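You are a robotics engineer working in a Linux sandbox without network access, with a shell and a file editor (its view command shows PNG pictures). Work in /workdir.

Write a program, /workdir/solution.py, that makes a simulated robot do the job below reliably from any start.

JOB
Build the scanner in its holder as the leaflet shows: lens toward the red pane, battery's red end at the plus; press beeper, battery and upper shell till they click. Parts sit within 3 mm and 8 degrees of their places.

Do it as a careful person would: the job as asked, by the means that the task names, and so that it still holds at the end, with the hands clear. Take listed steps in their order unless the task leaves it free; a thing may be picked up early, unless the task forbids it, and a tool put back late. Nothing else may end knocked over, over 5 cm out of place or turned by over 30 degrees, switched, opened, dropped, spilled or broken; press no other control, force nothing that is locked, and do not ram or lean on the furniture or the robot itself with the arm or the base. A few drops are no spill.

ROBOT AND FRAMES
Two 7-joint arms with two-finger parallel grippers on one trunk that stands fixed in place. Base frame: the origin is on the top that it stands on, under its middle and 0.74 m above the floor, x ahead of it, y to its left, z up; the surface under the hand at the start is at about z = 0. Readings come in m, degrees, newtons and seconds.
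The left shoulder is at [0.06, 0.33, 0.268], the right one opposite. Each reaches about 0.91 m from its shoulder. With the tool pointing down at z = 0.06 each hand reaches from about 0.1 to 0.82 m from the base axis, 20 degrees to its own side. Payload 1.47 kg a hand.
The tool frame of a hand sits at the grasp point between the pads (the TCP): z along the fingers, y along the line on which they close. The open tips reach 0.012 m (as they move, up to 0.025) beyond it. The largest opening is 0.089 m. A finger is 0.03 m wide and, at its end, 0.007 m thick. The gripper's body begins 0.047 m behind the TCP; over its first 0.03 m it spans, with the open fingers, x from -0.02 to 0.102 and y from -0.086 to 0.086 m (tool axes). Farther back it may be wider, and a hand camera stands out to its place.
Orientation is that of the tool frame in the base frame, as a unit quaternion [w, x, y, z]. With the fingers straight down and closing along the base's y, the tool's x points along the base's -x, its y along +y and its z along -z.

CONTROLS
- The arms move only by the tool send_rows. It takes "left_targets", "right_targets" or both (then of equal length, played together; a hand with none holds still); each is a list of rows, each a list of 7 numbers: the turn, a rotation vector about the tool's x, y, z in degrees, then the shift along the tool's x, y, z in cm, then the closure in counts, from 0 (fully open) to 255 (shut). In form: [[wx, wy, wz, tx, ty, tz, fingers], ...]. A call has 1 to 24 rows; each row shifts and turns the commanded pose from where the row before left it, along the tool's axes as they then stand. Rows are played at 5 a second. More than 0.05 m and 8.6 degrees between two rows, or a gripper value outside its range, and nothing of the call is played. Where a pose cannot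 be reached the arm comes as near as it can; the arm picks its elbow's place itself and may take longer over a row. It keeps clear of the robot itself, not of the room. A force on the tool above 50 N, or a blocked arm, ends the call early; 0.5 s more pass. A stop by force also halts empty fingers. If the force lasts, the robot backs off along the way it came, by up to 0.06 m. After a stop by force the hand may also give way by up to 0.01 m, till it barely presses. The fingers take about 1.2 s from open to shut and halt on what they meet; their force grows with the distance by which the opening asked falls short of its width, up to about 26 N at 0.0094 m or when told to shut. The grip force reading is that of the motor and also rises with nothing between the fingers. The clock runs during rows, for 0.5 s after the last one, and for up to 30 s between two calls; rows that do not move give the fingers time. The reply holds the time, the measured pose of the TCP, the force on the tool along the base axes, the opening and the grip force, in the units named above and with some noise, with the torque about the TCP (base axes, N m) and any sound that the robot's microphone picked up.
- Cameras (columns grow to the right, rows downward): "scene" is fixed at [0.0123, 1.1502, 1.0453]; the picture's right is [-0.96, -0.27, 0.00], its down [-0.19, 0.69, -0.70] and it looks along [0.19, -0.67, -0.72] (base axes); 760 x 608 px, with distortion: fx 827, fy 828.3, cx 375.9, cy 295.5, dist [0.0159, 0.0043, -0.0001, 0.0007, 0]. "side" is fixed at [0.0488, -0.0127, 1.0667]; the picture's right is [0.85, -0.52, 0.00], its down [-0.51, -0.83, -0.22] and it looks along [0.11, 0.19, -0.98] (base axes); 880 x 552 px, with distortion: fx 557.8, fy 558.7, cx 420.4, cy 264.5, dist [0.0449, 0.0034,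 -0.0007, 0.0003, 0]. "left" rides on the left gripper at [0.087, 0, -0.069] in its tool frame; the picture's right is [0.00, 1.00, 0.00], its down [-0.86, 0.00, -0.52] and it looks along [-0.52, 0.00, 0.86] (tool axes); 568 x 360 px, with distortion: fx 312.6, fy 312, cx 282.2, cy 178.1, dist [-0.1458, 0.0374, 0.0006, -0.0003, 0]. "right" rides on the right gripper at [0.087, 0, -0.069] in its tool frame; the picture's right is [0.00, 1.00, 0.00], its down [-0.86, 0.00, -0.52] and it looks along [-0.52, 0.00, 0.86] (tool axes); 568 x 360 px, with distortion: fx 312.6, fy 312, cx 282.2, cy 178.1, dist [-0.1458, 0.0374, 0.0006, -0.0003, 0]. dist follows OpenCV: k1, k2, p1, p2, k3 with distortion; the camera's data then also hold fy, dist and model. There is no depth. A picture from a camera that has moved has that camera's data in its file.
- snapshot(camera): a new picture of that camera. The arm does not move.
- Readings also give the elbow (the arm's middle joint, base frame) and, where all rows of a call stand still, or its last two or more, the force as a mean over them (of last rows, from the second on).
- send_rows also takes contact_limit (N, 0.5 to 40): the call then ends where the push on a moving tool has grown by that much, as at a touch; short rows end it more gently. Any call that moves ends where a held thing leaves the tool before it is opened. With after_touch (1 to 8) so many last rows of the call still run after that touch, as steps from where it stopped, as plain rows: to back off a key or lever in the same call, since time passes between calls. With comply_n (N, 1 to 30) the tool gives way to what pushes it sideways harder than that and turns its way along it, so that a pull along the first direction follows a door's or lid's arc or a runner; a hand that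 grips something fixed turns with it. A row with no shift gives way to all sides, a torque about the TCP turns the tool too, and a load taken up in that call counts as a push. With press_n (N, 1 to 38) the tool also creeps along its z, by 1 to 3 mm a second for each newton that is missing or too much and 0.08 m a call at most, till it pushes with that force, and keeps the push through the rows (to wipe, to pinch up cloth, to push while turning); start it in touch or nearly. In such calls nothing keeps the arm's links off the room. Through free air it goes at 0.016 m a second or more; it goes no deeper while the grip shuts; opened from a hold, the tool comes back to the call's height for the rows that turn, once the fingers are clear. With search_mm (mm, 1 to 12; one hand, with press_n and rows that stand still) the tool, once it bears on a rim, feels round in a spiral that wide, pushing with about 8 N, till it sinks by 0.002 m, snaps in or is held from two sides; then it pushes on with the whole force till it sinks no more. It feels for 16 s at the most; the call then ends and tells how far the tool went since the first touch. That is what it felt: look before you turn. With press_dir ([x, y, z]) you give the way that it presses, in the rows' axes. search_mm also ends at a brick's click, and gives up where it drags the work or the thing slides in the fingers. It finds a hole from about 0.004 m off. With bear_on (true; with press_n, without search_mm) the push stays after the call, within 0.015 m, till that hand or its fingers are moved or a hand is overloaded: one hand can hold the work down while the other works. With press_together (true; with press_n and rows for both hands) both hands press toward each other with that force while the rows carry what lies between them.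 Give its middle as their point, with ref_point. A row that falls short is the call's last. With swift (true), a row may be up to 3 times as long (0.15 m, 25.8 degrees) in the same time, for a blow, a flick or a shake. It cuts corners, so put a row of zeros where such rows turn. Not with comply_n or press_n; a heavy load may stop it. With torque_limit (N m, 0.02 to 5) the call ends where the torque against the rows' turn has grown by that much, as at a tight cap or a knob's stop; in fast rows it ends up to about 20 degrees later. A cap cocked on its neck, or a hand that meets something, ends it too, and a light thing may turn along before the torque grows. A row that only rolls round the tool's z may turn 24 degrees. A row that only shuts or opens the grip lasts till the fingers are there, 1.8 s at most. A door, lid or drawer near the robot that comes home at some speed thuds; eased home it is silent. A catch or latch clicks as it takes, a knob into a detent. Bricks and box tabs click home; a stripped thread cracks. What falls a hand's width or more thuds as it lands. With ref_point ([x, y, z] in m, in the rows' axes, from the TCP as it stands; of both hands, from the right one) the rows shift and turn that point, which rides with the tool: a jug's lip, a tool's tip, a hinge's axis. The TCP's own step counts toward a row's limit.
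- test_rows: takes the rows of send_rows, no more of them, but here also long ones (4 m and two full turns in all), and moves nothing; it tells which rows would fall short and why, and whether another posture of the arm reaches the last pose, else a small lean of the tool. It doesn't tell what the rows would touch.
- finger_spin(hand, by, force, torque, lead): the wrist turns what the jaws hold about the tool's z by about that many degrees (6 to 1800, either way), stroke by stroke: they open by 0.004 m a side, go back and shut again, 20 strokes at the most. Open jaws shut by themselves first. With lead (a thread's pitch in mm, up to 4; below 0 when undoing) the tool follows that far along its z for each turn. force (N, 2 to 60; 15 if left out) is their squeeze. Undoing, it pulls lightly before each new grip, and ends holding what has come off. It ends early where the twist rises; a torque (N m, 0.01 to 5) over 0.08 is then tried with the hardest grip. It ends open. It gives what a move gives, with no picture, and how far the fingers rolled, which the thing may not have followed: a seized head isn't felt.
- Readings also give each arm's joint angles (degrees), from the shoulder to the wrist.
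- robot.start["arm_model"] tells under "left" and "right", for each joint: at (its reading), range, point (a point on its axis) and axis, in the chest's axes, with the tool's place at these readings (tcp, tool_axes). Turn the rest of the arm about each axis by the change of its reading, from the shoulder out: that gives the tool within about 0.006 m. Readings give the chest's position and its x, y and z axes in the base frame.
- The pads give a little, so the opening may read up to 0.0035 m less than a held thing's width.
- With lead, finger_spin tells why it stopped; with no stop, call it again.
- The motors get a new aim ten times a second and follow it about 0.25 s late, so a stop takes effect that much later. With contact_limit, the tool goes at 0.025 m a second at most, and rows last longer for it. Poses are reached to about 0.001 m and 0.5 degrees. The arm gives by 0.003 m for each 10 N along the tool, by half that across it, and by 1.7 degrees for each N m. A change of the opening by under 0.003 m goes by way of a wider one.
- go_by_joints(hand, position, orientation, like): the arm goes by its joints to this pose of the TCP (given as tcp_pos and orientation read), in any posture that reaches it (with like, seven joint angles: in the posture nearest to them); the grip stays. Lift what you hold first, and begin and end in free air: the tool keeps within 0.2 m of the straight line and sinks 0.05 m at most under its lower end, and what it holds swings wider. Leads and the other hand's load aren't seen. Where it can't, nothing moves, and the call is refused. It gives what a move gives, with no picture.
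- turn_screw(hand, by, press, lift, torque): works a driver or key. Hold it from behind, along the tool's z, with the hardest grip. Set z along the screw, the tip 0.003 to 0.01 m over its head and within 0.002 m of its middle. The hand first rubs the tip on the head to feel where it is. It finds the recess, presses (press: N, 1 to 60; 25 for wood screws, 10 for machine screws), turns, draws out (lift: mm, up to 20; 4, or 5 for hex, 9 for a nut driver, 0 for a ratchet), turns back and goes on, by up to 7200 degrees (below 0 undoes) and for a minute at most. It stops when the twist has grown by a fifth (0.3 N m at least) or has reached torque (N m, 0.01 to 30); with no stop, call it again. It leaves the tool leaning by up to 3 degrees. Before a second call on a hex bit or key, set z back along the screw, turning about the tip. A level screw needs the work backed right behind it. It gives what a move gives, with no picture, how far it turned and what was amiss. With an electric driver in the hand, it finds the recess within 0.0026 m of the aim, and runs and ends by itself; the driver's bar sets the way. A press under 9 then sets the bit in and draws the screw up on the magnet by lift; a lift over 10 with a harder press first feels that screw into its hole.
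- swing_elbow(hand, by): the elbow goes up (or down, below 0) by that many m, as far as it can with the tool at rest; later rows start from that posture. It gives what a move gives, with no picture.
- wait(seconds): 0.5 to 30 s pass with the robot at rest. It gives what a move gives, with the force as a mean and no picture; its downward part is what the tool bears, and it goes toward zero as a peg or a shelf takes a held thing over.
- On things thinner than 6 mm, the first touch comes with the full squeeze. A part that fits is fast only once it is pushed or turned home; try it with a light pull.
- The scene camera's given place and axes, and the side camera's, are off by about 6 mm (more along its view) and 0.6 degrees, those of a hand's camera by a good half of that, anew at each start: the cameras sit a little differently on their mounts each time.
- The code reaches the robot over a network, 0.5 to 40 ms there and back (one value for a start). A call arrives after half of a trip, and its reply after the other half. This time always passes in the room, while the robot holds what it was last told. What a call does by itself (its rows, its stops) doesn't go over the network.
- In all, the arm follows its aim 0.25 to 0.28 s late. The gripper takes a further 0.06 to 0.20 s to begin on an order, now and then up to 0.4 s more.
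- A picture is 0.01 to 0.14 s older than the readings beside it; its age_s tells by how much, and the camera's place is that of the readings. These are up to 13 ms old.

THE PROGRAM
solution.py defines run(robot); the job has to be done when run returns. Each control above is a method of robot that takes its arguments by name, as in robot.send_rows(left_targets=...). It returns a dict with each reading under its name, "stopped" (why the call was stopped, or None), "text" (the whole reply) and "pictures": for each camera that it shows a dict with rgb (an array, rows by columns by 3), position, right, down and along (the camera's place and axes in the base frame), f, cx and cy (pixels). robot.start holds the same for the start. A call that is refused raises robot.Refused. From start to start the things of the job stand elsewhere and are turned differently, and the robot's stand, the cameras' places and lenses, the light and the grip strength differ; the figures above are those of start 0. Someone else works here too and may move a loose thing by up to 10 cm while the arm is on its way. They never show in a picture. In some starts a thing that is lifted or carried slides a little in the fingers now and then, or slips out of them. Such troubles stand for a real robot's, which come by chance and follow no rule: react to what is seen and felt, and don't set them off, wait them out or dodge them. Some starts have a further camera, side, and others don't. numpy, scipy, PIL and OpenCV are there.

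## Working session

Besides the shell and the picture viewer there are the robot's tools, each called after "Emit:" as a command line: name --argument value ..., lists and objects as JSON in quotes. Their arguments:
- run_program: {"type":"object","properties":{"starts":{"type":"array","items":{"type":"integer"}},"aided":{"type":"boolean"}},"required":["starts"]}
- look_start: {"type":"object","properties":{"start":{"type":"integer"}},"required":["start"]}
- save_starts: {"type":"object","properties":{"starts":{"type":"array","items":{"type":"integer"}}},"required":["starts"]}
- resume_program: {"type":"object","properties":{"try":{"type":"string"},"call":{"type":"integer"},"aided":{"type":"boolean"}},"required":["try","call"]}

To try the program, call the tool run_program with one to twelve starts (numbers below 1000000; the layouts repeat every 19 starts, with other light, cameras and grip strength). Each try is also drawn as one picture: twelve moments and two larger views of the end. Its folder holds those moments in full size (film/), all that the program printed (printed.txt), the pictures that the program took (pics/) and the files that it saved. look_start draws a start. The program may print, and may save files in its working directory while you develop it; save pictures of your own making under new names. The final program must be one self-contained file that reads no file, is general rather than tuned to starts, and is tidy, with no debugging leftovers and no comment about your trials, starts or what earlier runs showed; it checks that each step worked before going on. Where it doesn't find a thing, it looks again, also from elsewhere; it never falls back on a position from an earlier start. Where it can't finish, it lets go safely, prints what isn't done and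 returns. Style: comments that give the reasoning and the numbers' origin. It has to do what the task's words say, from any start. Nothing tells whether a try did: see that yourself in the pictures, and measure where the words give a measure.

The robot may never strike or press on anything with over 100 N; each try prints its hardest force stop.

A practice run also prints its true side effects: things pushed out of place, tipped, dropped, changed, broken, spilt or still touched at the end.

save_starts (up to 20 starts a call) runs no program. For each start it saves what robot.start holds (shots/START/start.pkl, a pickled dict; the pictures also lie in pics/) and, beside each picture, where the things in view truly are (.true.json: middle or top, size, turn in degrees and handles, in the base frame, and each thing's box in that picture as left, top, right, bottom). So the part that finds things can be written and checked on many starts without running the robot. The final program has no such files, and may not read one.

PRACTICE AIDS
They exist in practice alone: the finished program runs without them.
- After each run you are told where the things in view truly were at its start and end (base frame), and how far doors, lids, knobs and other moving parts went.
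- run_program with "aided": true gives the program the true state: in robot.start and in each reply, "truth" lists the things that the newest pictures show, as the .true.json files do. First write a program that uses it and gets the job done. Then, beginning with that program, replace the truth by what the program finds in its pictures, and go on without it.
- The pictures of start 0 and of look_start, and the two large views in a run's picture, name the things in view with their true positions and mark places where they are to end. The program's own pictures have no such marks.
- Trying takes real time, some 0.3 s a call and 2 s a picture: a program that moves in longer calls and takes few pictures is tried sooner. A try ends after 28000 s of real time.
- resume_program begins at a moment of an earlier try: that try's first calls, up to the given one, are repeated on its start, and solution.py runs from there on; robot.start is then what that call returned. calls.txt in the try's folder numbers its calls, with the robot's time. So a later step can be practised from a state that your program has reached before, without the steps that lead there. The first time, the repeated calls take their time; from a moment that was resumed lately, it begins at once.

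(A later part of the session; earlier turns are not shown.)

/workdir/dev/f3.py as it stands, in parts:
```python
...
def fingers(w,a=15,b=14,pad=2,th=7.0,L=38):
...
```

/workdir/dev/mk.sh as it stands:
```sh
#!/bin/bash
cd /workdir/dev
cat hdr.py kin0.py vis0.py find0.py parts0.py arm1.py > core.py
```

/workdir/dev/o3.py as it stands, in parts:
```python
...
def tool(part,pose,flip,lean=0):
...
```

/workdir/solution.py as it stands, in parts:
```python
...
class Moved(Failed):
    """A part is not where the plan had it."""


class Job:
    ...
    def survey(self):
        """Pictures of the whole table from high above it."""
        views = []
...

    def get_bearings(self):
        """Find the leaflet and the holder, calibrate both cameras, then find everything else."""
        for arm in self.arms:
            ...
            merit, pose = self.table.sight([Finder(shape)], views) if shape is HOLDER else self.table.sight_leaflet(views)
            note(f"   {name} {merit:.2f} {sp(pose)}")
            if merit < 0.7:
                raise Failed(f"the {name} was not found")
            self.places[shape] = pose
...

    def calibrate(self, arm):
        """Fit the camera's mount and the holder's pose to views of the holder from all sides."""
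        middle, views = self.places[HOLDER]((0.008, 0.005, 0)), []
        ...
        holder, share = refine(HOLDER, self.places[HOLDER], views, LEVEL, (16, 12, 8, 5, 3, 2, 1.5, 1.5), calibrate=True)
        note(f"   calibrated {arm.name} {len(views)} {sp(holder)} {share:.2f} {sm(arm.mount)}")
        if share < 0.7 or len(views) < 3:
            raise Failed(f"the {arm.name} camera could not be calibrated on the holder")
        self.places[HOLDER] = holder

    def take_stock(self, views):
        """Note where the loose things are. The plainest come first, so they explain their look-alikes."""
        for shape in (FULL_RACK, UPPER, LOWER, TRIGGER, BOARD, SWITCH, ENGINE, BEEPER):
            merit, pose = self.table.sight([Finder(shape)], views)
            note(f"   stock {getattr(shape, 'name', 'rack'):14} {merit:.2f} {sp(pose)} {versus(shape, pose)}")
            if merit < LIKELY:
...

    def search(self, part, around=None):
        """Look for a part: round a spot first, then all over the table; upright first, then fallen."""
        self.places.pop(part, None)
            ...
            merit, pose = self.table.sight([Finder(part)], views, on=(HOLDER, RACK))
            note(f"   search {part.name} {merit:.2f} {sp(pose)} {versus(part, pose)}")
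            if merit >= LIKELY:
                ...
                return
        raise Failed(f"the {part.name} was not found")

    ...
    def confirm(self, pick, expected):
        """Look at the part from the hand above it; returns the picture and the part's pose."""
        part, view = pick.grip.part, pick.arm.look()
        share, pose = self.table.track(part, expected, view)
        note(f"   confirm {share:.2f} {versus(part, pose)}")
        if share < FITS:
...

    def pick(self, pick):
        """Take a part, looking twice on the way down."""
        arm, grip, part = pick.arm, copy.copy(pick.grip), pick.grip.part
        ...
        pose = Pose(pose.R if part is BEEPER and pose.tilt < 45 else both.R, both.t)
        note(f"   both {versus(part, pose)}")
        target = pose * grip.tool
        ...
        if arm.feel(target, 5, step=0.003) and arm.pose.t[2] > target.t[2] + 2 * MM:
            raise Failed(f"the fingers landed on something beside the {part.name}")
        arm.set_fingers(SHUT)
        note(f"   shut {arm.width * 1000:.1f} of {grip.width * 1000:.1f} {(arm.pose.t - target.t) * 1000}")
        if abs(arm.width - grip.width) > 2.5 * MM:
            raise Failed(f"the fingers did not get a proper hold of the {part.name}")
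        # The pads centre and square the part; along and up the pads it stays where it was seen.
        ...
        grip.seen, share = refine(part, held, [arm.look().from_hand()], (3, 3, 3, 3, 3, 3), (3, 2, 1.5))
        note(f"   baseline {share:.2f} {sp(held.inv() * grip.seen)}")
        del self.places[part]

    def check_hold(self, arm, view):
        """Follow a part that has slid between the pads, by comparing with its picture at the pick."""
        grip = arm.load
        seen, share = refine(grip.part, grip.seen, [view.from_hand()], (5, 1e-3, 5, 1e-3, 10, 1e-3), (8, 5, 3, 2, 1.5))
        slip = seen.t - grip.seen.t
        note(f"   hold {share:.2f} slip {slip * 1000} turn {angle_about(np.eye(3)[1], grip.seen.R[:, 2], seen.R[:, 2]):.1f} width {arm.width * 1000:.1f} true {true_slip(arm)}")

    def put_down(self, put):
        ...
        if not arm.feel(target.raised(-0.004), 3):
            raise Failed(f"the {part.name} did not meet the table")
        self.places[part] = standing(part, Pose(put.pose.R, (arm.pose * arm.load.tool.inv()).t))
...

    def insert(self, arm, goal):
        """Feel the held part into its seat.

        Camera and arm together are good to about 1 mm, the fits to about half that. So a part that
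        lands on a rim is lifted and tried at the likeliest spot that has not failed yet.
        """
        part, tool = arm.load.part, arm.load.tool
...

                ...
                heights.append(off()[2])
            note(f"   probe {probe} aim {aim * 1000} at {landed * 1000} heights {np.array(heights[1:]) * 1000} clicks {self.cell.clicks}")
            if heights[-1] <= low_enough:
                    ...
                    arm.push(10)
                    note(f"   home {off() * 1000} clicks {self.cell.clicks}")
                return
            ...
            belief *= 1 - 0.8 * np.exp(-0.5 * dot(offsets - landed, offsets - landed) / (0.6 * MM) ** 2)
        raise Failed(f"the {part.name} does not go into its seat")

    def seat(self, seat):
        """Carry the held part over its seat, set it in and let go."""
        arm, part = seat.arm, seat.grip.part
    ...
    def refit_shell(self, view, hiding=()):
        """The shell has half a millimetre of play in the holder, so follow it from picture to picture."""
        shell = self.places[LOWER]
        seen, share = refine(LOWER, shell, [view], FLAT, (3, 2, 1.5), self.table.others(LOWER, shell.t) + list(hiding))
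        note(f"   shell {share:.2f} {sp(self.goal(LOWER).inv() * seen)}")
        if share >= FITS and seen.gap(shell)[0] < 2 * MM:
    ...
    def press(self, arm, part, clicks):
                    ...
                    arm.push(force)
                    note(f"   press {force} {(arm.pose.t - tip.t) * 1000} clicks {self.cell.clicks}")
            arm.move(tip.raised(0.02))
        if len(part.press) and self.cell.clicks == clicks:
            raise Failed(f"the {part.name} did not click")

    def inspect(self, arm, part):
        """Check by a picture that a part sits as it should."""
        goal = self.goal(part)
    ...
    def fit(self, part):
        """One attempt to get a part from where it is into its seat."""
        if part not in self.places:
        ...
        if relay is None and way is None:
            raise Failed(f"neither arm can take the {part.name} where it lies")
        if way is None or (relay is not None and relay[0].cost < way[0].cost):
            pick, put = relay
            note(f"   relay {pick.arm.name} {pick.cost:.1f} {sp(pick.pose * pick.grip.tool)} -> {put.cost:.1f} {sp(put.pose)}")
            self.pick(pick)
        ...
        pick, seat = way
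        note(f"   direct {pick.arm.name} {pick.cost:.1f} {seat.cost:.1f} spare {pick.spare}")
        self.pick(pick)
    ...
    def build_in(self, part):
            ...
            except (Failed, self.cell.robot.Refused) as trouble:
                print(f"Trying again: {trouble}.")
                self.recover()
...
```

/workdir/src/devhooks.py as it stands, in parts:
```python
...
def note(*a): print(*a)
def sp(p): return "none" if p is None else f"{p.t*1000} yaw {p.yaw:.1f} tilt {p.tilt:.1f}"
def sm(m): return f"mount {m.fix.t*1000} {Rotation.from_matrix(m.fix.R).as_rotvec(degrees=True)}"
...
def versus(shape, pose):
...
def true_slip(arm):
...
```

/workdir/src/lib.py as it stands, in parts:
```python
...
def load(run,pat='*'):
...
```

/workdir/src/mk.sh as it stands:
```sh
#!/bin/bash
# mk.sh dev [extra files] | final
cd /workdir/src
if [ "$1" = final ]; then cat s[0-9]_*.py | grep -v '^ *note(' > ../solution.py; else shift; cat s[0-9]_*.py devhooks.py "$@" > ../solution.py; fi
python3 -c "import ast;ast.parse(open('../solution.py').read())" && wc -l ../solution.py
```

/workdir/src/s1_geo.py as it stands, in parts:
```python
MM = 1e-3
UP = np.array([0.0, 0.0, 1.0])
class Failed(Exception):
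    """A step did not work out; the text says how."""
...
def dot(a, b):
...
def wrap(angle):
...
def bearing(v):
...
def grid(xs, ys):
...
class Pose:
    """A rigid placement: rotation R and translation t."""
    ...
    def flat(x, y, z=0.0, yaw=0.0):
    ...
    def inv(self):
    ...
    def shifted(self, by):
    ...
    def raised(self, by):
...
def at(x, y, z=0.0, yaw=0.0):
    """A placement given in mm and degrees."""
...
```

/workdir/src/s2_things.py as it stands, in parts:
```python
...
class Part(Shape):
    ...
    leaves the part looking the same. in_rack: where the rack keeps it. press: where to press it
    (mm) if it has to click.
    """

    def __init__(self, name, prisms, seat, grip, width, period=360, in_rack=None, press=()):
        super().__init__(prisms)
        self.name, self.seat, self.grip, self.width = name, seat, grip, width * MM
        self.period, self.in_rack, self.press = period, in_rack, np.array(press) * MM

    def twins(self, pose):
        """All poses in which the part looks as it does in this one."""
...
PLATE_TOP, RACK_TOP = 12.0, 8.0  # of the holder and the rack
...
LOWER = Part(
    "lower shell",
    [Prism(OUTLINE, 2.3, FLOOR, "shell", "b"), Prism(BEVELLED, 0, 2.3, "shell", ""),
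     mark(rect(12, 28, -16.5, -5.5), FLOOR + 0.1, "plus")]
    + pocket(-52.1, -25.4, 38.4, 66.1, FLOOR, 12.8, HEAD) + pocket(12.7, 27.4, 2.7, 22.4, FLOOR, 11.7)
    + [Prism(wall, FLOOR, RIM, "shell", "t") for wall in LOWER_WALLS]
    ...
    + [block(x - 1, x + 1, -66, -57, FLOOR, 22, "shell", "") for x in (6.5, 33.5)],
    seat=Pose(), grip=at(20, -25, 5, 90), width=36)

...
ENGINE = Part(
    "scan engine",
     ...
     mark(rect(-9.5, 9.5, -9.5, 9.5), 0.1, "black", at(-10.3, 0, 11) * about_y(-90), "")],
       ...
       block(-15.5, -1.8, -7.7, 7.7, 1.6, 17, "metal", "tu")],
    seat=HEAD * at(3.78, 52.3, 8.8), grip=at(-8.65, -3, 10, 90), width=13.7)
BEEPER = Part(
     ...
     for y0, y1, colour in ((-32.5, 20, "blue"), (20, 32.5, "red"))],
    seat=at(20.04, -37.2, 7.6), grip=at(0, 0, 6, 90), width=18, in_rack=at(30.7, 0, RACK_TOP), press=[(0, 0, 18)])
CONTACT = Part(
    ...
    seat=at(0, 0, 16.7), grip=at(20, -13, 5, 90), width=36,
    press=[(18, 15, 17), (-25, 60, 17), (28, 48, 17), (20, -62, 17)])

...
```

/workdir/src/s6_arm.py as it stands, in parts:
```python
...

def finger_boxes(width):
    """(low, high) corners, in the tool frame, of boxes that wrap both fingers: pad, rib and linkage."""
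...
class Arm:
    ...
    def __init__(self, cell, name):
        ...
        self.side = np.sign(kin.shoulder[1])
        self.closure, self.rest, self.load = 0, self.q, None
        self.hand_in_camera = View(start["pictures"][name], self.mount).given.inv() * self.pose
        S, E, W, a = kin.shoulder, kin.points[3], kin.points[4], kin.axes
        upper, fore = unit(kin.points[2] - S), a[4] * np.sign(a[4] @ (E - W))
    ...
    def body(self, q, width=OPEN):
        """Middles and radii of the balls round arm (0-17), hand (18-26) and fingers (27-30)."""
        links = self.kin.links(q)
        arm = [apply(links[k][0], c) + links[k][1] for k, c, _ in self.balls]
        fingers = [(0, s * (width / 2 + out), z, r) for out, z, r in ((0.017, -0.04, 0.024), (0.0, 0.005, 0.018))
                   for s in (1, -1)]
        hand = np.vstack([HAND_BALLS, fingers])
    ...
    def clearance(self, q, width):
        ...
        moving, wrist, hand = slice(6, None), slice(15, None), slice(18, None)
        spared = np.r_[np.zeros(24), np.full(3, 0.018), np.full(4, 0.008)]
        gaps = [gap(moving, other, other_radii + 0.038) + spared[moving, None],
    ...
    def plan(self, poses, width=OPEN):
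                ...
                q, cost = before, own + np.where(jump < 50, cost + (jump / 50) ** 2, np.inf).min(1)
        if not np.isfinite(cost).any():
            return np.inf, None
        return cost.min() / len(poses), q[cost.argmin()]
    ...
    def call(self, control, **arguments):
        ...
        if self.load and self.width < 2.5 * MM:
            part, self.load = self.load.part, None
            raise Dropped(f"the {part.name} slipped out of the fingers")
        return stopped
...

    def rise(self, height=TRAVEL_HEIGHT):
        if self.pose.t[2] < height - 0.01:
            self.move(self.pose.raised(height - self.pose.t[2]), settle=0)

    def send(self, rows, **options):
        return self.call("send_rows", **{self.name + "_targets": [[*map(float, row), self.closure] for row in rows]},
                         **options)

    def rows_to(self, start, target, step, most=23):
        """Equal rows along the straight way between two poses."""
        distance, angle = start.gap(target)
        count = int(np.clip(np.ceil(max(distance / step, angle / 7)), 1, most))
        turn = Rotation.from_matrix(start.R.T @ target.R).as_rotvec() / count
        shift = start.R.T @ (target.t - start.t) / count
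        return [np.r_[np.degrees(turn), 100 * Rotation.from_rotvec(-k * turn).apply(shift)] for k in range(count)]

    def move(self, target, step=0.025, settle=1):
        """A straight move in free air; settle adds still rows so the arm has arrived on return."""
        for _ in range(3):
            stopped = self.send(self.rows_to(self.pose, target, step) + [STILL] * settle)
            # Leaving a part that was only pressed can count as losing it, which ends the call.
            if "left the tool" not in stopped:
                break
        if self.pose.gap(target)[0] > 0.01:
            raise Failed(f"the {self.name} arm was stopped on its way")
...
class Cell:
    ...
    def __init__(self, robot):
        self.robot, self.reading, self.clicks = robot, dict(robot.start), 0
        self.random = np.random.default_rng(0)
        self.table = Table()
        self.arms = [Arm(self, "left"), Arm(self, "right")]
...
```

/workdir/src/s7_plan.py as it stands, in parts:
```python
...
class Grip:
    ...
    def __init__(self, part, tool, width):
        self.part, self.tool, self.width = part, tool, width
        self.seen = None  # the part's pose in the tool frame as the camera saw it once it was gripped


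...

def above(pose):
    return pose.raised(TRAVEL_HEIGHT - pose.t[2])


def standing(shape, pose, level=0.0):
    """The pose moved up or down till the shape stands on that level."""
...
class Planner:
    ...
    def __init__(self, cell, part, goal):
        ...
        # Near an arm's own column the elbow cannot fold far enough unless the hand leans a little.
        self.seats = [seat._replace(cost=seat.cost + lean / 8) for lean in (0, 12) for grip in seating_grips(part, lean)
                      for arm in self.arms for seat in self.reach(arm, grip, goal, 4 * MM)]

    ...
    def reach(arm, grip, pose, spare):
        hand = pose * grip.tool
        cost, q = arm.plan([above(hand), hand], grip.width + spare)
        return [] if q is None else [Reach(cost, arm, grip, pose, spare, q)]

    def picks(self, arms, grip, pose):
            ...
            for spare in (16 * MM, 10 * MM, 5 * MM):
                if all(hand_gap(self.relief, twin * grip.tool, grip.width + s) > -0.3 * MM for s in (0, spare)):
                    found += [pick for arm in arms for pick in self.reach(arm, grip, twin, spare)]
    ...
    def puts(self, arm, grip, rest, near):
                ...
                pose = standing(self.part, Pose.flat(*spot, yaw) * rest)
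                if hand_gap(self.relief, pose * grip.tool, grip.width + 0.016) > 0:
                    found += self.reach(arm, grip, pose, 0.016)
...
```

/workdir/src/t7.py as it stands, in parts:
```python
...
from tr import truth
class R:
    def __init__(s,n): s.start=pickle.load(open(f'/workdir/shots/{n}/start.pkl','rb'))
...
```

Emit:
resume_program --try "020_start29" --call 134

```text
start 29: the program ran to its end; ended at 187 s after 34 calls; force stops 0; side effects: none; picture: runs/023_start29/film.png
truly, at the start (base frame, m): lower scanner shell middle [0.251, 0.294, 0.011], turned -95.0 degrees; red scanner pane middle [0.234, -0.173, 0.02], turned -73.0 degrees; green lamp lens middle [0.277, -0.16, 0.02], turned -73.0 degrees; charging contact plate middle [0.32, -0.147, 0.02], turned -73.0 degrees; scan engine middle [0.348, -0.069, 0.011], turned -176.0 degrees; green circuit board middle [0.054, -0.249, 0.009], turned 17.0 degrees; white trigger switch middle [0.403, -0.142, 0.011], turned 96.0 degrees; orange trigger middle [0.233, -0.064, 0.011], turned 44.0 degrees; black beeper middle [0.339, -0.331, 0.008], turned -127.0 degrees; blue battery middle [0.293, -0.211, 0.017], turned -73.0 degrees; upper scanner shell middle [0.283, 0.485, 0.009], turned -111.0 degrees; leaflet middle [0.535, 0.089, 0.133], turned -90.0 degrees; small parts rack middle [0.284, -0.184, 0.008], turned -73.0 degrees
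truly, at the end (base frame, m): lower scanner shell middle [0.255, 0.051, 0.023], turned -90.0 degrees; red scanner pane middle [0.32, 0.093, 0.029], turned 165.0 degrees; green lamp lens middle [0.323, 0.032, 0.029], turned 74.0 degrees; charging contact plate middle [0.32, -0.146, 0.02], turned -73.0 degrees; scan engine middle [0.316, 0.074, 0.028], turned -105.0 degrees; green circuit board middle [0.054, -0.249, 0.009], turned 17.0 degrees; white trigger switch middle [0.403, -0.142, 0.011], turned 96.0 degrees; orange trigger middle [0.233, -0.064, 0.011], turned 44.0 degrees; black beeper middle [0.339, -0.331, 0.008], turned -127.0 degrees; blue battery middle [0.292, -0.21, 0.017], turned -73.0 degrees; upper scanner shell middle [0.283, 0.485, 0.009], turned -111.0 degrees; small parts rack middle [0.284, -0.183, 0.008], turned -73.0 degrees
100 -35 z125: r86 robot's body | z105: r90 robot's body | z90: r94 robot's body | z75: r94 robot's body | z60: r94 robot's body | z45: r90 robot's body | z34: r82 robot's body | z22: r74 robot's body
100 -20 z125: r82 robot's body | z105: r90 robot's body | z90: r90 robot's body | z75: r90 robot's body | z60: r90 robot's body | z45: r86 robot's body | z34: r82 robot's body | z22: r86 robot's body
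60 -35 z125: r82 robot's body | z105: r86 robot's body | z90: r94 robot's body | z75: r94 robot's body | z60: r94 robot's body | z45: r94 robot's body | z34: r86 robot's body | z22: r78 robot's body
20 -35 z125: r134 robot's body | z105: r134 robot's body | z90: r134 robot's body | z75: r134 robot's body | z60: r134 robot's body | z45: r134 robot's body | z34: r134 robot's body | z22: r134 robot's body
```

```bash
cd /workdir/src; python3 - <<'EOF'
import re
def sub(f,a,b,n=1):
    s=open(f).read(); assert s.count(a)>=1,(f,a); assert n!=1 or s.count(a)==1,(f,a,s.count(a)); open(f,'w').write(s.replace(a,b))
# ---- arm
sub('s6_arm.py','''def finger_boxes(width):''','''def backed_off(hand, height):
    """The hand so much higher on its way out: straight up out of a slot (8 mm), then back along the
    fingers, which keeps a leaning hand off what it leans away from."""
    return hand.shifted(np.r_[-hand.R[:2, 2] * max(height - 8 * MM, 0), height])


def above(hand):
    return backed_off(hand, TRAVEL_HEIGHT - hand.t[2])


def finger_boxes(width):''')
sub('s7_plan.py','''def above(pose):
    return pose.raised(TRAVEL_HEIGHT - pose.t[2])


''','')
sub('s6_arm.py','''        self.closure, self.rest, self.load = 0, self.q, None
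''','''        self.closure, self.rest, self.load = 0, self.q, None
        self.barred = []  # poses that looked reachable but are not
''')
sub('s6_arm.py','''fingers (27-30)."""''','''fingers (27-32)."""''')
sub('s6_arm.py','''        fingers = [(0, s * (width / 2 + out), z, r) for out, z, r in ((0.017, -0.04, 0.024), (0.0, 0.005, 0.018))
                   for s in (1, -1)]''','''        fingers = [(0, s * (width / 2 + out), z, r) for s in (1, -1)
                   for out, z, r in ((0.017, -0.04, 0.024), (0, 0.005, 0.018), (0, 0.02, 0.013))]''')
sub('s6_arm.py','np.full(4, 0.008)','np.full(6, 0.008)')
sub('s6_arm.py','''        if not np.isfinite(cost).any():
            return np.inf, None''','''        barred = any(np.less(poses[-1].gap(pose), (0.015, 8)).all() for pose in self.barred)
        if barred or not np.isfinite(cost).any():
            return np.inf, None''')
sub('s6_arm.py','''    def rise(self, height=TRAVEL_HEIGHT):
        if self.pose.t[2] < height - 0.01:
            self.move(self.pose.raised(height - self.pose.t[2]), settle=0)

    def send(self, rows, **options):
        return self.call("send_rows", **{self.name + "_targets": [[*map(float, row), self.closure] for row in rows]},
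                         **options)
''','''    def rise(self, height=TRAVEL_HEIGHT):
        climb = height - self.pose.t[2]
        if climb > 0.01:
            self.move(backed_off(self.pose, climb), by=self.pose.raised(8 * MM), settle=0)

    def targets(self, rows):
        return {self.name + "_targets": [[*map(float, row), self.closure] for row in rows]}

    def send(self, rows, **options):
        return self.call("send_rows", **self.targets(rows), **options)

    def check_way(self, target):
        """Ask the robot about the way down to a target, since its own limits are known only roughly."""
        knee = backed_off(target, 8 * MM)
        rows = self.rows_to(self.pose, knee, 0.01, 22) + self.rows_to(knee, target, 0.01)
        answer = self.cell.robot.test_rows(**self.targets(rows))["text"]
        if "fall short" in answer:
            self.barred.append(target)
            note("      BARRED", answer)
            raise Failed(f"the {self.name} arm cannot reach down there")
''')
sub('s6_arm.py','''    def move(self, target, step=0.025, settle=1):
        """A straight move in free air; settle adds still rows so the arm has arrived on return."""
        for _ in range(3):
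            stopped = self.send(self.rows_to(self.pose, target, step) + [STILL] * settle)
            # Leaving a part that was only pressed can count as losing it, which ends the call.
            if "left the tool" not in stopped:
                break
''','''    def move(self, target, step=0.025, settle=1, by=None):
        """A straight move in free air, or two by way of a near pose; settle adds still rows so that the
        arm has arrived on return."""
        for _ in range(3):
            rows = self.rows_to(self.pose, by, step) if by else []
            stopped = self.send(rows + self.rows_to(by or self.pose, target, step, 18) + [STILL] * settle)
            # Leaving a part that was only pressed can count as losing it, which ends the call.
            if "left the tool" not in stopped:
                break
            by = None
''')
# ---- planner
sub('s7_plan.py','''        cost, q = arm.plan([above(hand), hand], grip.width + spare)
        return [] if q is None else [Reach(cost, arm, grip, pose, spare, q)]
''','''        cost, q = arm.plan([above(hand), backed_off(hand, 0.035), hand], grip.width + spare)
        return [] if q is None else [Reach(cost, arm, grip, pose, spare, q)]

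    def is_free(self, hand, widths):
        """Whether the hand gets to this pose, with these openings, without touching other things."""
        return all(hand_gap(self.relief, backed_off(hand, height), width) > -0.3 * MM
                   for height in ((0, 0.018, 0.035) if hand.tilt < 175 else (0,)) for width in widths)
''')
sub('s7_plan.py','''if all(hand_gap(self.relief, twin * grip.tool, grip.width + s) > -0.3 * MM for s in (0, spare)):''','''if self.is_free(twin * grip.tool, (grip.width, grip.width + spare)):''')
sub('s7_plan.py','''if hand_gap(self.relief, pose * grip.tool, grip.width + 0.016) > 0:''','''if self.is_free(pose * grip.tool, [grip.width + 0.016]):''')
sub('s7_plan.py','''        self.seen = None  # the part's pose in the tool frame as the camera saw it once it was gripped
''','''        # Once the part is held: the way up it lay, its pose in the tool frame as the camera sees it,
        # and whether it has slid since.
        self.rest, self.seen, self.slid = None, None, False
''')
# ---- things
sub('s2_things.py','''(mm) if it has to click.
    """

    def __init__(self, name, prisms, seat, grip, width, period=360, in_rack=None, press=()):
        super().__init__(prisms)
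        self.name, self.seat, self.grip, self.width = name, seat, grip, width * MM
        self.period, self.in_rack, self.press = period, in_rack, np.array(press) * MM
''','''(mm) if it has to click. guided: the height over its seat (mm) under which a push
    leads it in rather than tilting it in the fingers. low: the height at which to let go.
    """

    def __init__(self, name, prisms, seat, grip, width, period=360, in_rack=None, press=(), guided=11, low=1.5):
        super().__init__(prisms)
        self.name, self.seat, self.grip, self.width = name, seat, grip, width * MM
        self.period, self.in_rack, self.press = period, in_rack, np.array(press) * MM
        self.guided, self.low = guided * MM, low * MM
''')
sub('s2_things.py','seat=Pose(), grip=at(20, -25, 5, 90), width=36)','seat=Pose(), grip=at(20, -25, 5, 90), width=36, guided=8)')
sub('s2_things.py','grip=at(-8.65, -3, 10, 90), width=13.7)','grip=at(-8.65, -3, 10, 90), width=13.7, guided=5)')
sub('s2_things.py','''width=18, in_rack=at(30.7, 0, RACK_TOP), press=[(0, 0, 18)])''','''width=18, in_rack=at(30.7, 0, RACK_TOP), press=[(0, 0, 18)],
    guided=8, low=5.5)  # the fingers land on the shell's rim 4 mm before the battery is down''')
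sub('s2_things.py','''(28, 48, 17), (20, -62, 17)])''','''(28, 48, 17), (20, -62, 17)], guided=8, low=3)''')
EOF
cat > s8_job.py <<'EOF'


# -------------------------------------------------------------------------------------------------
# The job

ATTEMPTS = 12  # for each part; a new plan after a look counts as one
FITS = 0.5  # share of fitting edges: a thing in its right pose gets 0.6 to 0.95, a wrong pose 0.3 or so


class Moved(Failed):
    """A part is not where the plan had it."""


class Job:
    def __init__(self, robot):
        self.cell = Cell(robot)
        self.arms, self.table, self.places = self.cell.arms, self.cell.table, self.cell.table.places
        self.troubles = (Failed, robot.Refused)
        self.done, self.clicked = [], set()

    # Finding things

    def survey(self):
        """Pictures of the whole table from high above it."""
        views = []
        for stops in (((0.34, 0.45, 0.31, 0),), ((0.46, 0.22, 0.36, 35), (0.33, 0.08, 0.31, 0))):
            for arm in self.arms:
                for x, y, z, lean in stops:
                    arm.travel(hand_pose((x, arm.side * y, z), 0, lean))
                    views.append(arm.look())
        return views

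    def get_bearings(self):
        """Find the leaflet and the holder, calibrate both cameras, then find everything else."""
        for arm in self.arms:
            arm.rise(0.32)  # over the leaflet, wherever it stands
            arm.rest = arm.q
        for arm in self.arms:
            arm.rest = arm.plan([hand_pose((0.26, 0.53 * arm.side, 0.25), 45 * arm.side)])[1]
            arm.park()
        views = self.survey()
        for name, shape in (("leaflet", LEAFLET), ("holder", HOLDER)):
            merit, pose = self.table.sight([Finder(shape)], views) if shape is HOLDER else self.table.sight_leaflet(views)
            note(f"   {name} {merit:.2f} {sp(pose)}")
            if merit < 0.7:
                raise Failed(f"the {name} was not found")
            self.places[shape] = pose
        for arm in self.arms[::-1]:
            self.calibrate(arm)
        self.take_stock(views)

    def calibrate(self, arm):
        """Fit the camera's mount and the holder's pose to views of the holder from all sides."""
        middle, views = self.places[HOLDER]((0.008, 0.005, 0)), []
        outward = bearing(middle - arm.kin.shoulder)
        for turn, lean in ((-110, 0), (-40, 0), (0, 30), (40, 0), (110, 0)):
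            pose = hand_pose(middle + UP * (TRAVEL_HEIGHT + lean * MM / 2), outward + turn, lean) * at(-lean, 0)
            if arm.plan([pose])[1] is not None:
                arm.travel(pose)
                views.append(arm.look())
        holder, share = refine(HOLDER, self.places[HOLDER], views, LEVEL, (16, 12, 8, 5, 3, 2, 1.5, 1.5), calibrate=True)
        note(f"   calibrated {arm.name} {len(views)} {sp(holder)} {share:.2f} {sm(arm.mount)}")
        if share < 0.7 or len(views) < 3:
            raise Failed(f"the {arm.name} camera could not be calibrated on the holder")
        self.places[HOLDER] = holder

    def take_stock(self, views):
        """Note where the loose things are. The plainest come first, so they explain their look-alikes."""
        for shape in (FULL_RACK, UPPER, LOWER, TRIGGER, BOARD, SWITCH, ENGINE, BEEPER):
            merit, pose = self.table.sight([Finder(shape)], views)
            note(f"   stock {getattr(shape, 'name', 'rack'):14} {merit:.2f} {sp(pose)} {versus(shape, pose)}")
            if merit < LIKELY:
                continue
            if shape is FULL_RACK:
                self.places[RACK] = pose
                self.places.update({part: pose * part.in_rack for part in PARTS if part.in_rack})
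            else:
                self.places[shape] = pose

    def search(self, part, around=None):
        """Look for a part: round a spot first, then all over the table; upright first, then fallen."""
        self.places.pop(part, None)
        for look in ([lambda: self.look_round(around)] if around is not None else []) + [self.survey]:
            views = look()
            merit, pose = self.table.sight([Finder(part)], views, on=(HOLDER, RACK))
            note(f"   search {part.name} {merit:.2f} {sp(pose)} {versus(part, pose)}")
            if merit >= LIKELY:
                self.places[part] = pose
                return
        raise Failed(f"the {part.name} was not found")

    def look_round(self, spot, height=0.22):
        """Two pictures from different sides; from 0.22 m each shows 10 cm and more round the spot."""
        arm = min(self.arms, key=lambda a: np.linalg.norm(a.kin.shoulder - spot) + 0.1 * a.is_parked())
        outward, views = bearing(spot - arm.kin.shoulder), []
        for turn in (0, 90, -90, 45, -45, 135, -135, 180):
            pose = hand_pose((*spot[:2], height), outward + turn, 10)
            if len(views) < 2 and arm.plan([pose])[1] is not None:
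                arm.travel(pose)
                views.append(arm.look())
        return views

    # Handling

    def goal(self, part):
        return self.places[HOLDER] * at(0, 0, PLATE_TOP) if part is LOWER else self.places[LOWER] * part.seat

    def confirm(self, pick, expected):
        """Look at the part from the hand above it; returns the picture and the part's pose."""
        part, view = pick.grip.part, pick.arm.look()
        share, pose = self.table.track(part, expected, view)
        note(f"   confirm {share:.2f} {versus(part, pose)}")
        if share < FITS:
            self.search(part, expected.t)
            raise Moved
        pose = min(part.twins(pose), key=lambda twin: twin.gap(expected)[1])
        if part is BEEPER and pose.tilt < 45:
            pose = Pose(expected.R, pose.t)  # it is round, so any heading will do
        self.places[part] = pose
        distance, angle = pose.gap(pick.pose)
        if distance > 8 * MM or angle > 15:
            raise Moved
        return view, pose

    def pick(self, pick):
        """Take a part, looking twice on the way down."""
        arm, grip, part = pick.arm, copy.copy(pick.grip), pick.grip.part
        arm.travel(above(pick.pose * grip.tool), pick.q)
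        first, pose = self.confirm(pick, pick.pose)
        arm.open_to(grip.width + pick.spare)
        arm.check_way(pose * grip.tool)
        tips = (pose * grip.tool)(box_points(finger_boxes(grip.width)[0], (2, 2, 2)))[:, 2].min()
        clear = pose(part.corners)[:, 2].max() - tips + 4 * MM
        arm.move(backed_off(pose * grip.tool, clear + 0.015), settle=2)
        second, pose = self.confirm(pick, pose)
        both = refine(part, pose, [first, second], FLAT, (3, 2, 1.5), self.table.others(part, pose.t))[0]
        pose = Pose(pose.R if part is BEEPER and pose.tilt < 45 else both.R, both.t)
        note(f"   both {versus(part, pose)}")
        target = pose * grip.tool
        arm.align(backed_off(target, clear))
        if arm.feel(target, 5, step=0.003) and arm.pose.t[2] > target.t[2] + 2 * MM:
            raise Failed(f"the fingers landed on something beside the {part.name}")
        arm.set_fingers(SHUT)
        note(f"   shut {arm.width * 1000:.1f} of {grip.width * 1000:.1f} {(arm.pose.t - target.t) * 1000}")
        if abs(arm.width - grip.width) > 2.5 * MM:
            raise Failed(f"the fingers did not get a proper hold of the {part.name}")
        # The pads centre and square the part; along and up the pads it stays where it was seen.
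        held = grip.tool.inv()
        held.t[::2] = (arm.pose.inv() * pose).t[::2]
        grip.tool, grip.rest, arm.load = held.inv(), Pose(pose.R), grip
        grip.seen, share = refine(part, held, [arm.look().from_hand()], (3, 3, 3, 3, 3, 3), (3, 2, 1.5))
        note(f"   baseline {share:.2f} {sp(held.inv() * grip.seen)}")
        del self.places[part]

    def check_hold(self, arm):
        """Follow a part that has slid between the pads, by comparing with its picture at the pick.

        One camera cannot tell a slide along the pads from one across them, so it is taken to be
        downward or upward: that is how weight and pushes act. Returns the picture.
        """
        grip, view = arm.load, arm.look()
        down = -view.hand.R[2] * (1, 0, 1)
        fits = [refine(grip.part, grip.seen.shifted(down * slide * MM), [view.from_hand()],
                       (0.3, 0.3, 1.5, 1e-3, 2, 1e-3), (2.5, 1.5, 1.5)) for slide in range(-4, 13, 2)]
        seen, share = max(fits, key=lambda fit: fit[1] - 8 * fit[0].gap(grip.seen)[0])
        slide = (seen.t - grip.seen.t) @ down
        note(f"   hold {share:.2f} slide {slide * 1000:.1f} width {arm.width * 1000:.1f} true {true_slip(arm)}")
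        if share < FITS or abs(arm.width - grip.width) > 2.5 * MM:
            raise Failed(f"the {grip.part.name} has turned in the fingers")
        if abs(slide) > 1.5 * MM:  # less is within the scatter of the fit
            grip.tool = grip.tool.inv().shifted(down * slide).inv()
            grip.seen, grip.slid = grip.seen.shifted(down * slide), True
        return view

    def put_down(self, put):
        """Set the held part down on the mat, by feel."""
        arm, part = put.arm, put.grip.part
        arm.travel(above(put.pose * put.grip.tool), put.q)
        target = put.pose * arm.load.tool
        arm.check_way(target)
        arm.move(backed_off(target, 0.02))
        arm.move(target.raised(0.012), step=0.01)
        if not arm.feel(target.raised(-0.008), 3):
            raise Failed(f"the {part.name} did not meet the table")
        self.places[part] = standing(part, Pose(put.pose.R, (arm.pose * arm.load.tool.inv()).t))
        arm.open_to(arm.width + put.spare)
        arm.rise()

    def hover(self, arm):
        """Hold the part over its seat and see how it hangs and where the shell is; returns its goal."""
        part = arm.load.part
        arm.move(self.goal(part).raised(0.035) * arm.load.tool)
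        view = self.check_hold(arm)
        if part is not LOWER:
            self.refit_shell(view, [(part, view.hand * arm.load.tool.inv())])
        arm.align(self.goal(part).raised(0.015) * arm.load.tool)
        return self.goal(part)

    def insert(self, arm):
        """Feel the held part into its seat.

        Camera and arm together are good to about 1 mm, the fits to about half that. So a part that
        lands on a rim is lifted and tried at the likeliest spot that has not failed yet.
        """
        grip, part = arm.load, arm.load.part
        offsets = grid(*[np.arange(-4, 4.01, 0.2)] * 2).reshape(-1, 2) * MM
        belief, bias = np.exp(-0.5 * dot(offsets, offsets) / MM ** 2), np.zeros(2)
        goal, clicks = self.hover(arm), self.cell.clicks

        def off():
            return (goal.inv() * arm.pose * grip.tool.inv()).t

        for probe in range(20):
            aim, now = offsets[belief.argmax()], arm.pose
            top = np.clip(off()[2] + 2.5 * MM, 7.5 * MM, max(off()[2], 0.015))
            over = goal * Pose.flat(*(aim - bias), top, self.cell.random.normal() * 0.2 * (probe > 3)) * grip.tool
            up = now.raised(top - off()[2])
            arm.send(arm.rows_to(now, up, 0.01) + arm.rows_to(up, over, 0.01) + [STILL]
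                     + arm.rows_to(over, over.raised(-top - MM), 0.0015, 20), contact_limit=4)
            # After a slide the part's height is known less well, by about 1.2 mm.
            landed, heights, low = off()[:2], [np.inf, off()[2]], part.low + 1.2 * MM * grip.slid
            while low < heights[-1] < min(part.guided, heights[-2] - 0.35 * MM) and self.cell.clicks == clicks:
                arm.push(12)
                heights.append(off()[2])
            note(f"   probe {probe} aim {aim * 1000} at {landed * 1000} heights {np.array(heights[1:]) * 1000} clicks {self.cell.clicks}")
            if self.cell.clicks > clicks and len(part.press):
                return self.clicked.add(part)
            if heights[-1] <= low:
                if len(heights) == 2 and not len(part.press):
                    arm.push(10)
                    note(f"   home {off() * 1000} clicks {self.cell.clicks}")
                return
            bias += 0.4 * (landed - aim)
            belief *= 1 - 0.8 * np.exp(-0.5 * dot(offsets - landed, offsets - landed) / (0.6 * MM) ** 2)
            if probe % 5 == 2:
                goal = self.hover(arm)
                belief = np.sqrt(belief) if grip.slid else belief  # a slide may have gone sideways too
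        raise Failed(f"the {part.name} does not go into its seat")

    def seat(self, seat):
        """Carry the held part over its seat, set it in and let go."""
        arm, part = seat.arm, seat.grip.part
        arm.travel(above(seat.pose * seat.grip.tool), seat.q)
        arm.check_way(seat.pose * arm.load.tool)
        self.insert(arm)
        self.places[part] = self.goal(part)
        arm.open_to(arm.width + 4 * MM)
        arm.move(arm.pose.raised(0.03))

    def refit_shell(self, view, hiding=()):
        """The shell has half a millimetre of play in the holder, so follow it from picture to picture."""
        shell = self.places[LOWER]
        seen, share = refine(LOWER, shell, [view], FLAT, (3, 2, 1.5), self.table.others(LOWER, shell.t) + list(hiding))
        note(f"   shell {share:.2f} {sp(self.goal(LOWER).inv() * seen)}")
        if share >= FITS and seen.gap(shell)[0] < 2 * MM:
            self.places[LOWER] = Pose.flat(*(seen.t + shell.t) / 2, shell.yaw + wrap(seen.yaw - shell.yaw) / 2)

    def press(self, arm, part):
        """Press a part with the shut fingertips till it has clicked and is down all over."""
        for spot in part.press:
            tip = Pose(arm.pose.R, self.goal(part)(spot) + UP * tip_reach(0))
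            arm.closure, clicks = COUNTS[0], self.cell.clicks
            arm.move(tip.raised(0.025), settle=5)
            arm.move(tip.raised(0.008))
            arm.feel(tip.raised(-0.004), 4)
            for force in (10, 16, 24, None):
                if self.cell.clicks > clicks:
                    self.clicked.add(part)
                height = arm.pose.t[2] - tip.t[2]
                note(f"   press {force} {(arm.pose.t - tip.t) * 1000} clicks {self.cell.clicks}")
                if force is None or (part in self.clicked and height < 2 * MM):
                    break
                arm.push(force)
            arm.move(tip.raised(0.025))
        if len(part.press) and part not in self.clicked:
            raise Failed(f"the {part.name} did not click")

    def inspect(self, arm, part):
        """Check by a picture that a part sits as it should."""
        goal = self.goal(part)
        arm.move(arm.pose.raised(0.03))
        view = arm.look()
        note(f"   inspect {[(round(s, 2), round(float(p.t[2] - goal.t[2]) * 1000, 1)) for p, s in (refine(part, goal.raised(dz * MM), [view], (0.7, 0.7, 1, 2, 2, 2), (2.5, 1.5, 1.5), self.table.others(part, goal.t)) for dz in (0, 3, 6, 9))]} true {versus(part, goal)}")
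        if part is LOWER:
            self.refit_shell(view)

    def fit(self, part):
        """One attempt to get a part from where it is into its seat."""
        if part not in self.places:
            self.search(part, self.cell.lost_at)
        pose, planner = self.places[part], Planner(self.cell, part, self.goal(part))
        way = planner.direct(pose)
        # A pick at the very end of a joint's range is left to a relay, if there is an easier one.
        relay = planner.relay(pose) if way is None or way[0].cost > 2.5 else None
        if relay is None and way is None:
            raise Failed(f"neither arm can take the {part.name} where it lies")
        if way is None or (relay is not None and relay[0].cost < way[0].cost):
            pick, put = relay
            note(f"   relay {pick.arm.name} {pick.cost:.1f} {sp(pick.pose * pick.grip.tool)} -> {put.cost:.1f} {sp(put.pose)}")
            self.pick(pick)
            self.put_down(put)
            raise Moved
        pick, seat = way
        note(f"   direct {pick.arm.name} {pick.cost:.1f} {seat.cost:.1f} spare {pick.spare}")
        self.pick(pick)
        self.seat(seat)
        self.press(seat.arm, part)
        self.inspect(seat.arm, part)

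    def free_hands(self):
        """After a step that went wrong: set down what is held, and lift the hands."""
        for arm in self.arms:
            if not arm.load and arm.closure == SHUT:
                arm.open_to(arm.width + 8 * MM)
            arm.rise()
            if arm.load:
                grip = arm.load
                put = next(Planner(self.cell, grip.part, None).puts(arm, grip, grip.rest, arm.pose.t), None)
                if put is None:
                    raise Failed(f"there is no room to set the {grip.part.name} down")
                self.put_down(put)

    def persist(self, step, *arguments):
        """Repeat a step till it works."""
        for _ in range(ATTEMPTS):
            try:
                self.free_hands()
                return step(*arguments)
            except Moved:
                note("   moved")
            except self.troubles as trouble:
                print(f"Trying again: {trouble}.")
        raise Failed("too many attempts went wrong")

    def build_in(self, part):
        self.persist(self.fit, part)
        self.done.append(part)

    def build(self):
        self.persist(self.get_bearings)
        for part in PARTS:
            self.build_in(part)

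    def withdraw(self):
        self.free_hands()
        for arm in self.arms:
            arm.park()


def run(robot):
    job = Job(robot)
    for step in (job.build, lambda: job.persist(job.withdraw)):
        try:
            step()
        except Failed as trouble:
            print(f"Stopped: {trouble}.")
    missing = [part.name for part in PARTS if part not in job.done]
    print("Not fitted: " + ", ".join(missing) + "." if missing else "The scanner is built.")
EOF
python3 - <<'EOF'
def sub(f,a,b,n=1):
    s=open(f).read(); assert s.count(a)>=1,(f,a); assert n!=1 or s.count(a)==1,(f,a,s.count(a)); open(f,'w').write(s.replace(a,b))
sub('s6_arm.py','''            part, self.load = self.load.part, None
''','''            part, self.load, self.cell.lost_at = self.load.part, None, self.pose.t
''')
sub('s6_arm.py','''        self.random = np.random.default_rng(0)
''','''        self.lost_at = None  # where a part last left the fingers
        self.random = np.random.default_rng(0)
''')
sub('s7_plan.py','''        self.seats = [seat._replace(cost=seat.cost + lean / 8) for lean in (0, 12) for grip in seating_grips(part, lean)
                      for arm in self.arms for seat in self.reach(arm, grip, goal, 4 * MM)]''','''        self.seats = [seat._replace(cost=seat.cost + lean / 8) for lean in (0, 12) for grip in seating_grips(part, lean)
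                      for arm in self.arms if goal for seat in self.reach(arm, grip, goal, 4 * MM)]''')
EOF
cat > /tmp/t7a.sh <<'EOF'
cd /workdir/src; python3 t7.py 0 1 2 3 4 5 6 7 8 9 > /tmp/o1.txt 2>&1 & python3 t7.py 10 11 12 13 14 15 16 17 18 > /tmp/o2.txt 2>&1; wait; cat /tmp/o1.txt /tmp/o2.txt
EOF
bash /tmp/t7a.sh; ./mk.sh dev
```

```text
Traceback (most recent call last):
  File "/workdir/src/t7.py", line 18, in <module>
    job=setup(n);out=[];t0=time.time()
  File "/workdir/src/t7.py", line 9, in setup
    job=Job(R(n));T=truth(n);P=job.places
  File "/workdir/src/s8_job.py", line 18, in __init__
    self.troubles = (Failed, robot.Refused)
                             ^^^^^^^^^^^^^
AttributeError: 'R' object has no attribute 'Refused'
Traceback (most recent call last):
  File "/workdir/src/t7.py", line 18, in <module>
    job=setup(n);out=[];t0=time.time()
  File "/workdir/src/t7.py", line 9, in setup
    job=Job(R(n));T=truth(n);P=job.places
  File "/workdir/src/s8_job.py", line 18, in __init__
    self.troubles = (Failed, robot.Refused)
                             ^^^^^^^^^^^^^
AttributeError: 'R' object has no attribute 'Refused'
1733 ../solution.py
```

```bash
cd /workdir/src; sed -i 's/^class R:/class R:\n    Refused=KeyError/' t7.py t1.py; bash /tmp/t7a.sh; ./mk.sh dev
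```

```text
0 5s low l1.7/1.5*
1 7s low r0.0/1.5* | sca RELAY[12] r0.2 lean 35 w21 to 0.26,-0.06 | tri l0.0/1.8*
2 7s low r0.0/1.5* | sca RELAY[10] l0.4 lean 30 w22 to 0.32,-0.06 | bat r1.1/1.5*
3 5s cir r1.3/1.7* | bee l0.2/1.5* | tri l0.3/1.5* | upp r0.6/1.6*
4 6s bee l0.1/1.5*
5 7s cir RELAY[12] l0.1 lean 35 w15 to 0.29,-0.12 | tri r1.7/2.5* | bat l0.0/1.9*
6 6s con r0.0/1.5* | upp l1.0/0.4
7 12s sca l0.0/1.3 | cir l1.4/0.7 | bee RELAY[12] r0.3 lean 35 w11 to 0.29,-0.06
8 13s bee RELAY[12] r0.3 lean 35 w11 to 0.26,-0.06
9 6s red l0.3/1.5* | bee l0.0/1.5* | bat r1.1/1.6*
10 6s low r0.0/2.4* | cir RELAY[12] r1.4 lean 35 w14 to 0.17,-0.09
11 6s low r0.3/2.0* | sca RELAY[12] l1.2 lean 15 w22 to 0.23,0.15 | tri l0.6/1.5* | upp l0.8/0.5
12 6s cir r1.2/0.0 | bee l0.0/1.5* | tri FAIL[12]
13 6s low r0.2/1.6* | upp RELAY[12] l0.4 lean 35 w36 to 0.26,0.27
14 13s bee RELAY[12] l0.2 lean 35 w11 to 0.29,-0.09 | tri l0.3/1.6*
15 8s tri RELAY[12] r0.3 lean 35 w14 to 0.17,-0.15
16 5s low l0.2/1.2 | tri l1.4/0.1 | con r0.0/1.5*
17 8s low r0.4/1.5* | cir l0.1/1.6* | tri RELAY[12] l0.2 lean 15 w17 to 0.29,-0.06
18 10s tri RELAY[12] r0.5 lean 15 w17 to 0.35,0.39 | upp RELAY[12] l0.0 lean 15 w36 to 0.26,0.48
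1733 ../solution.py
```

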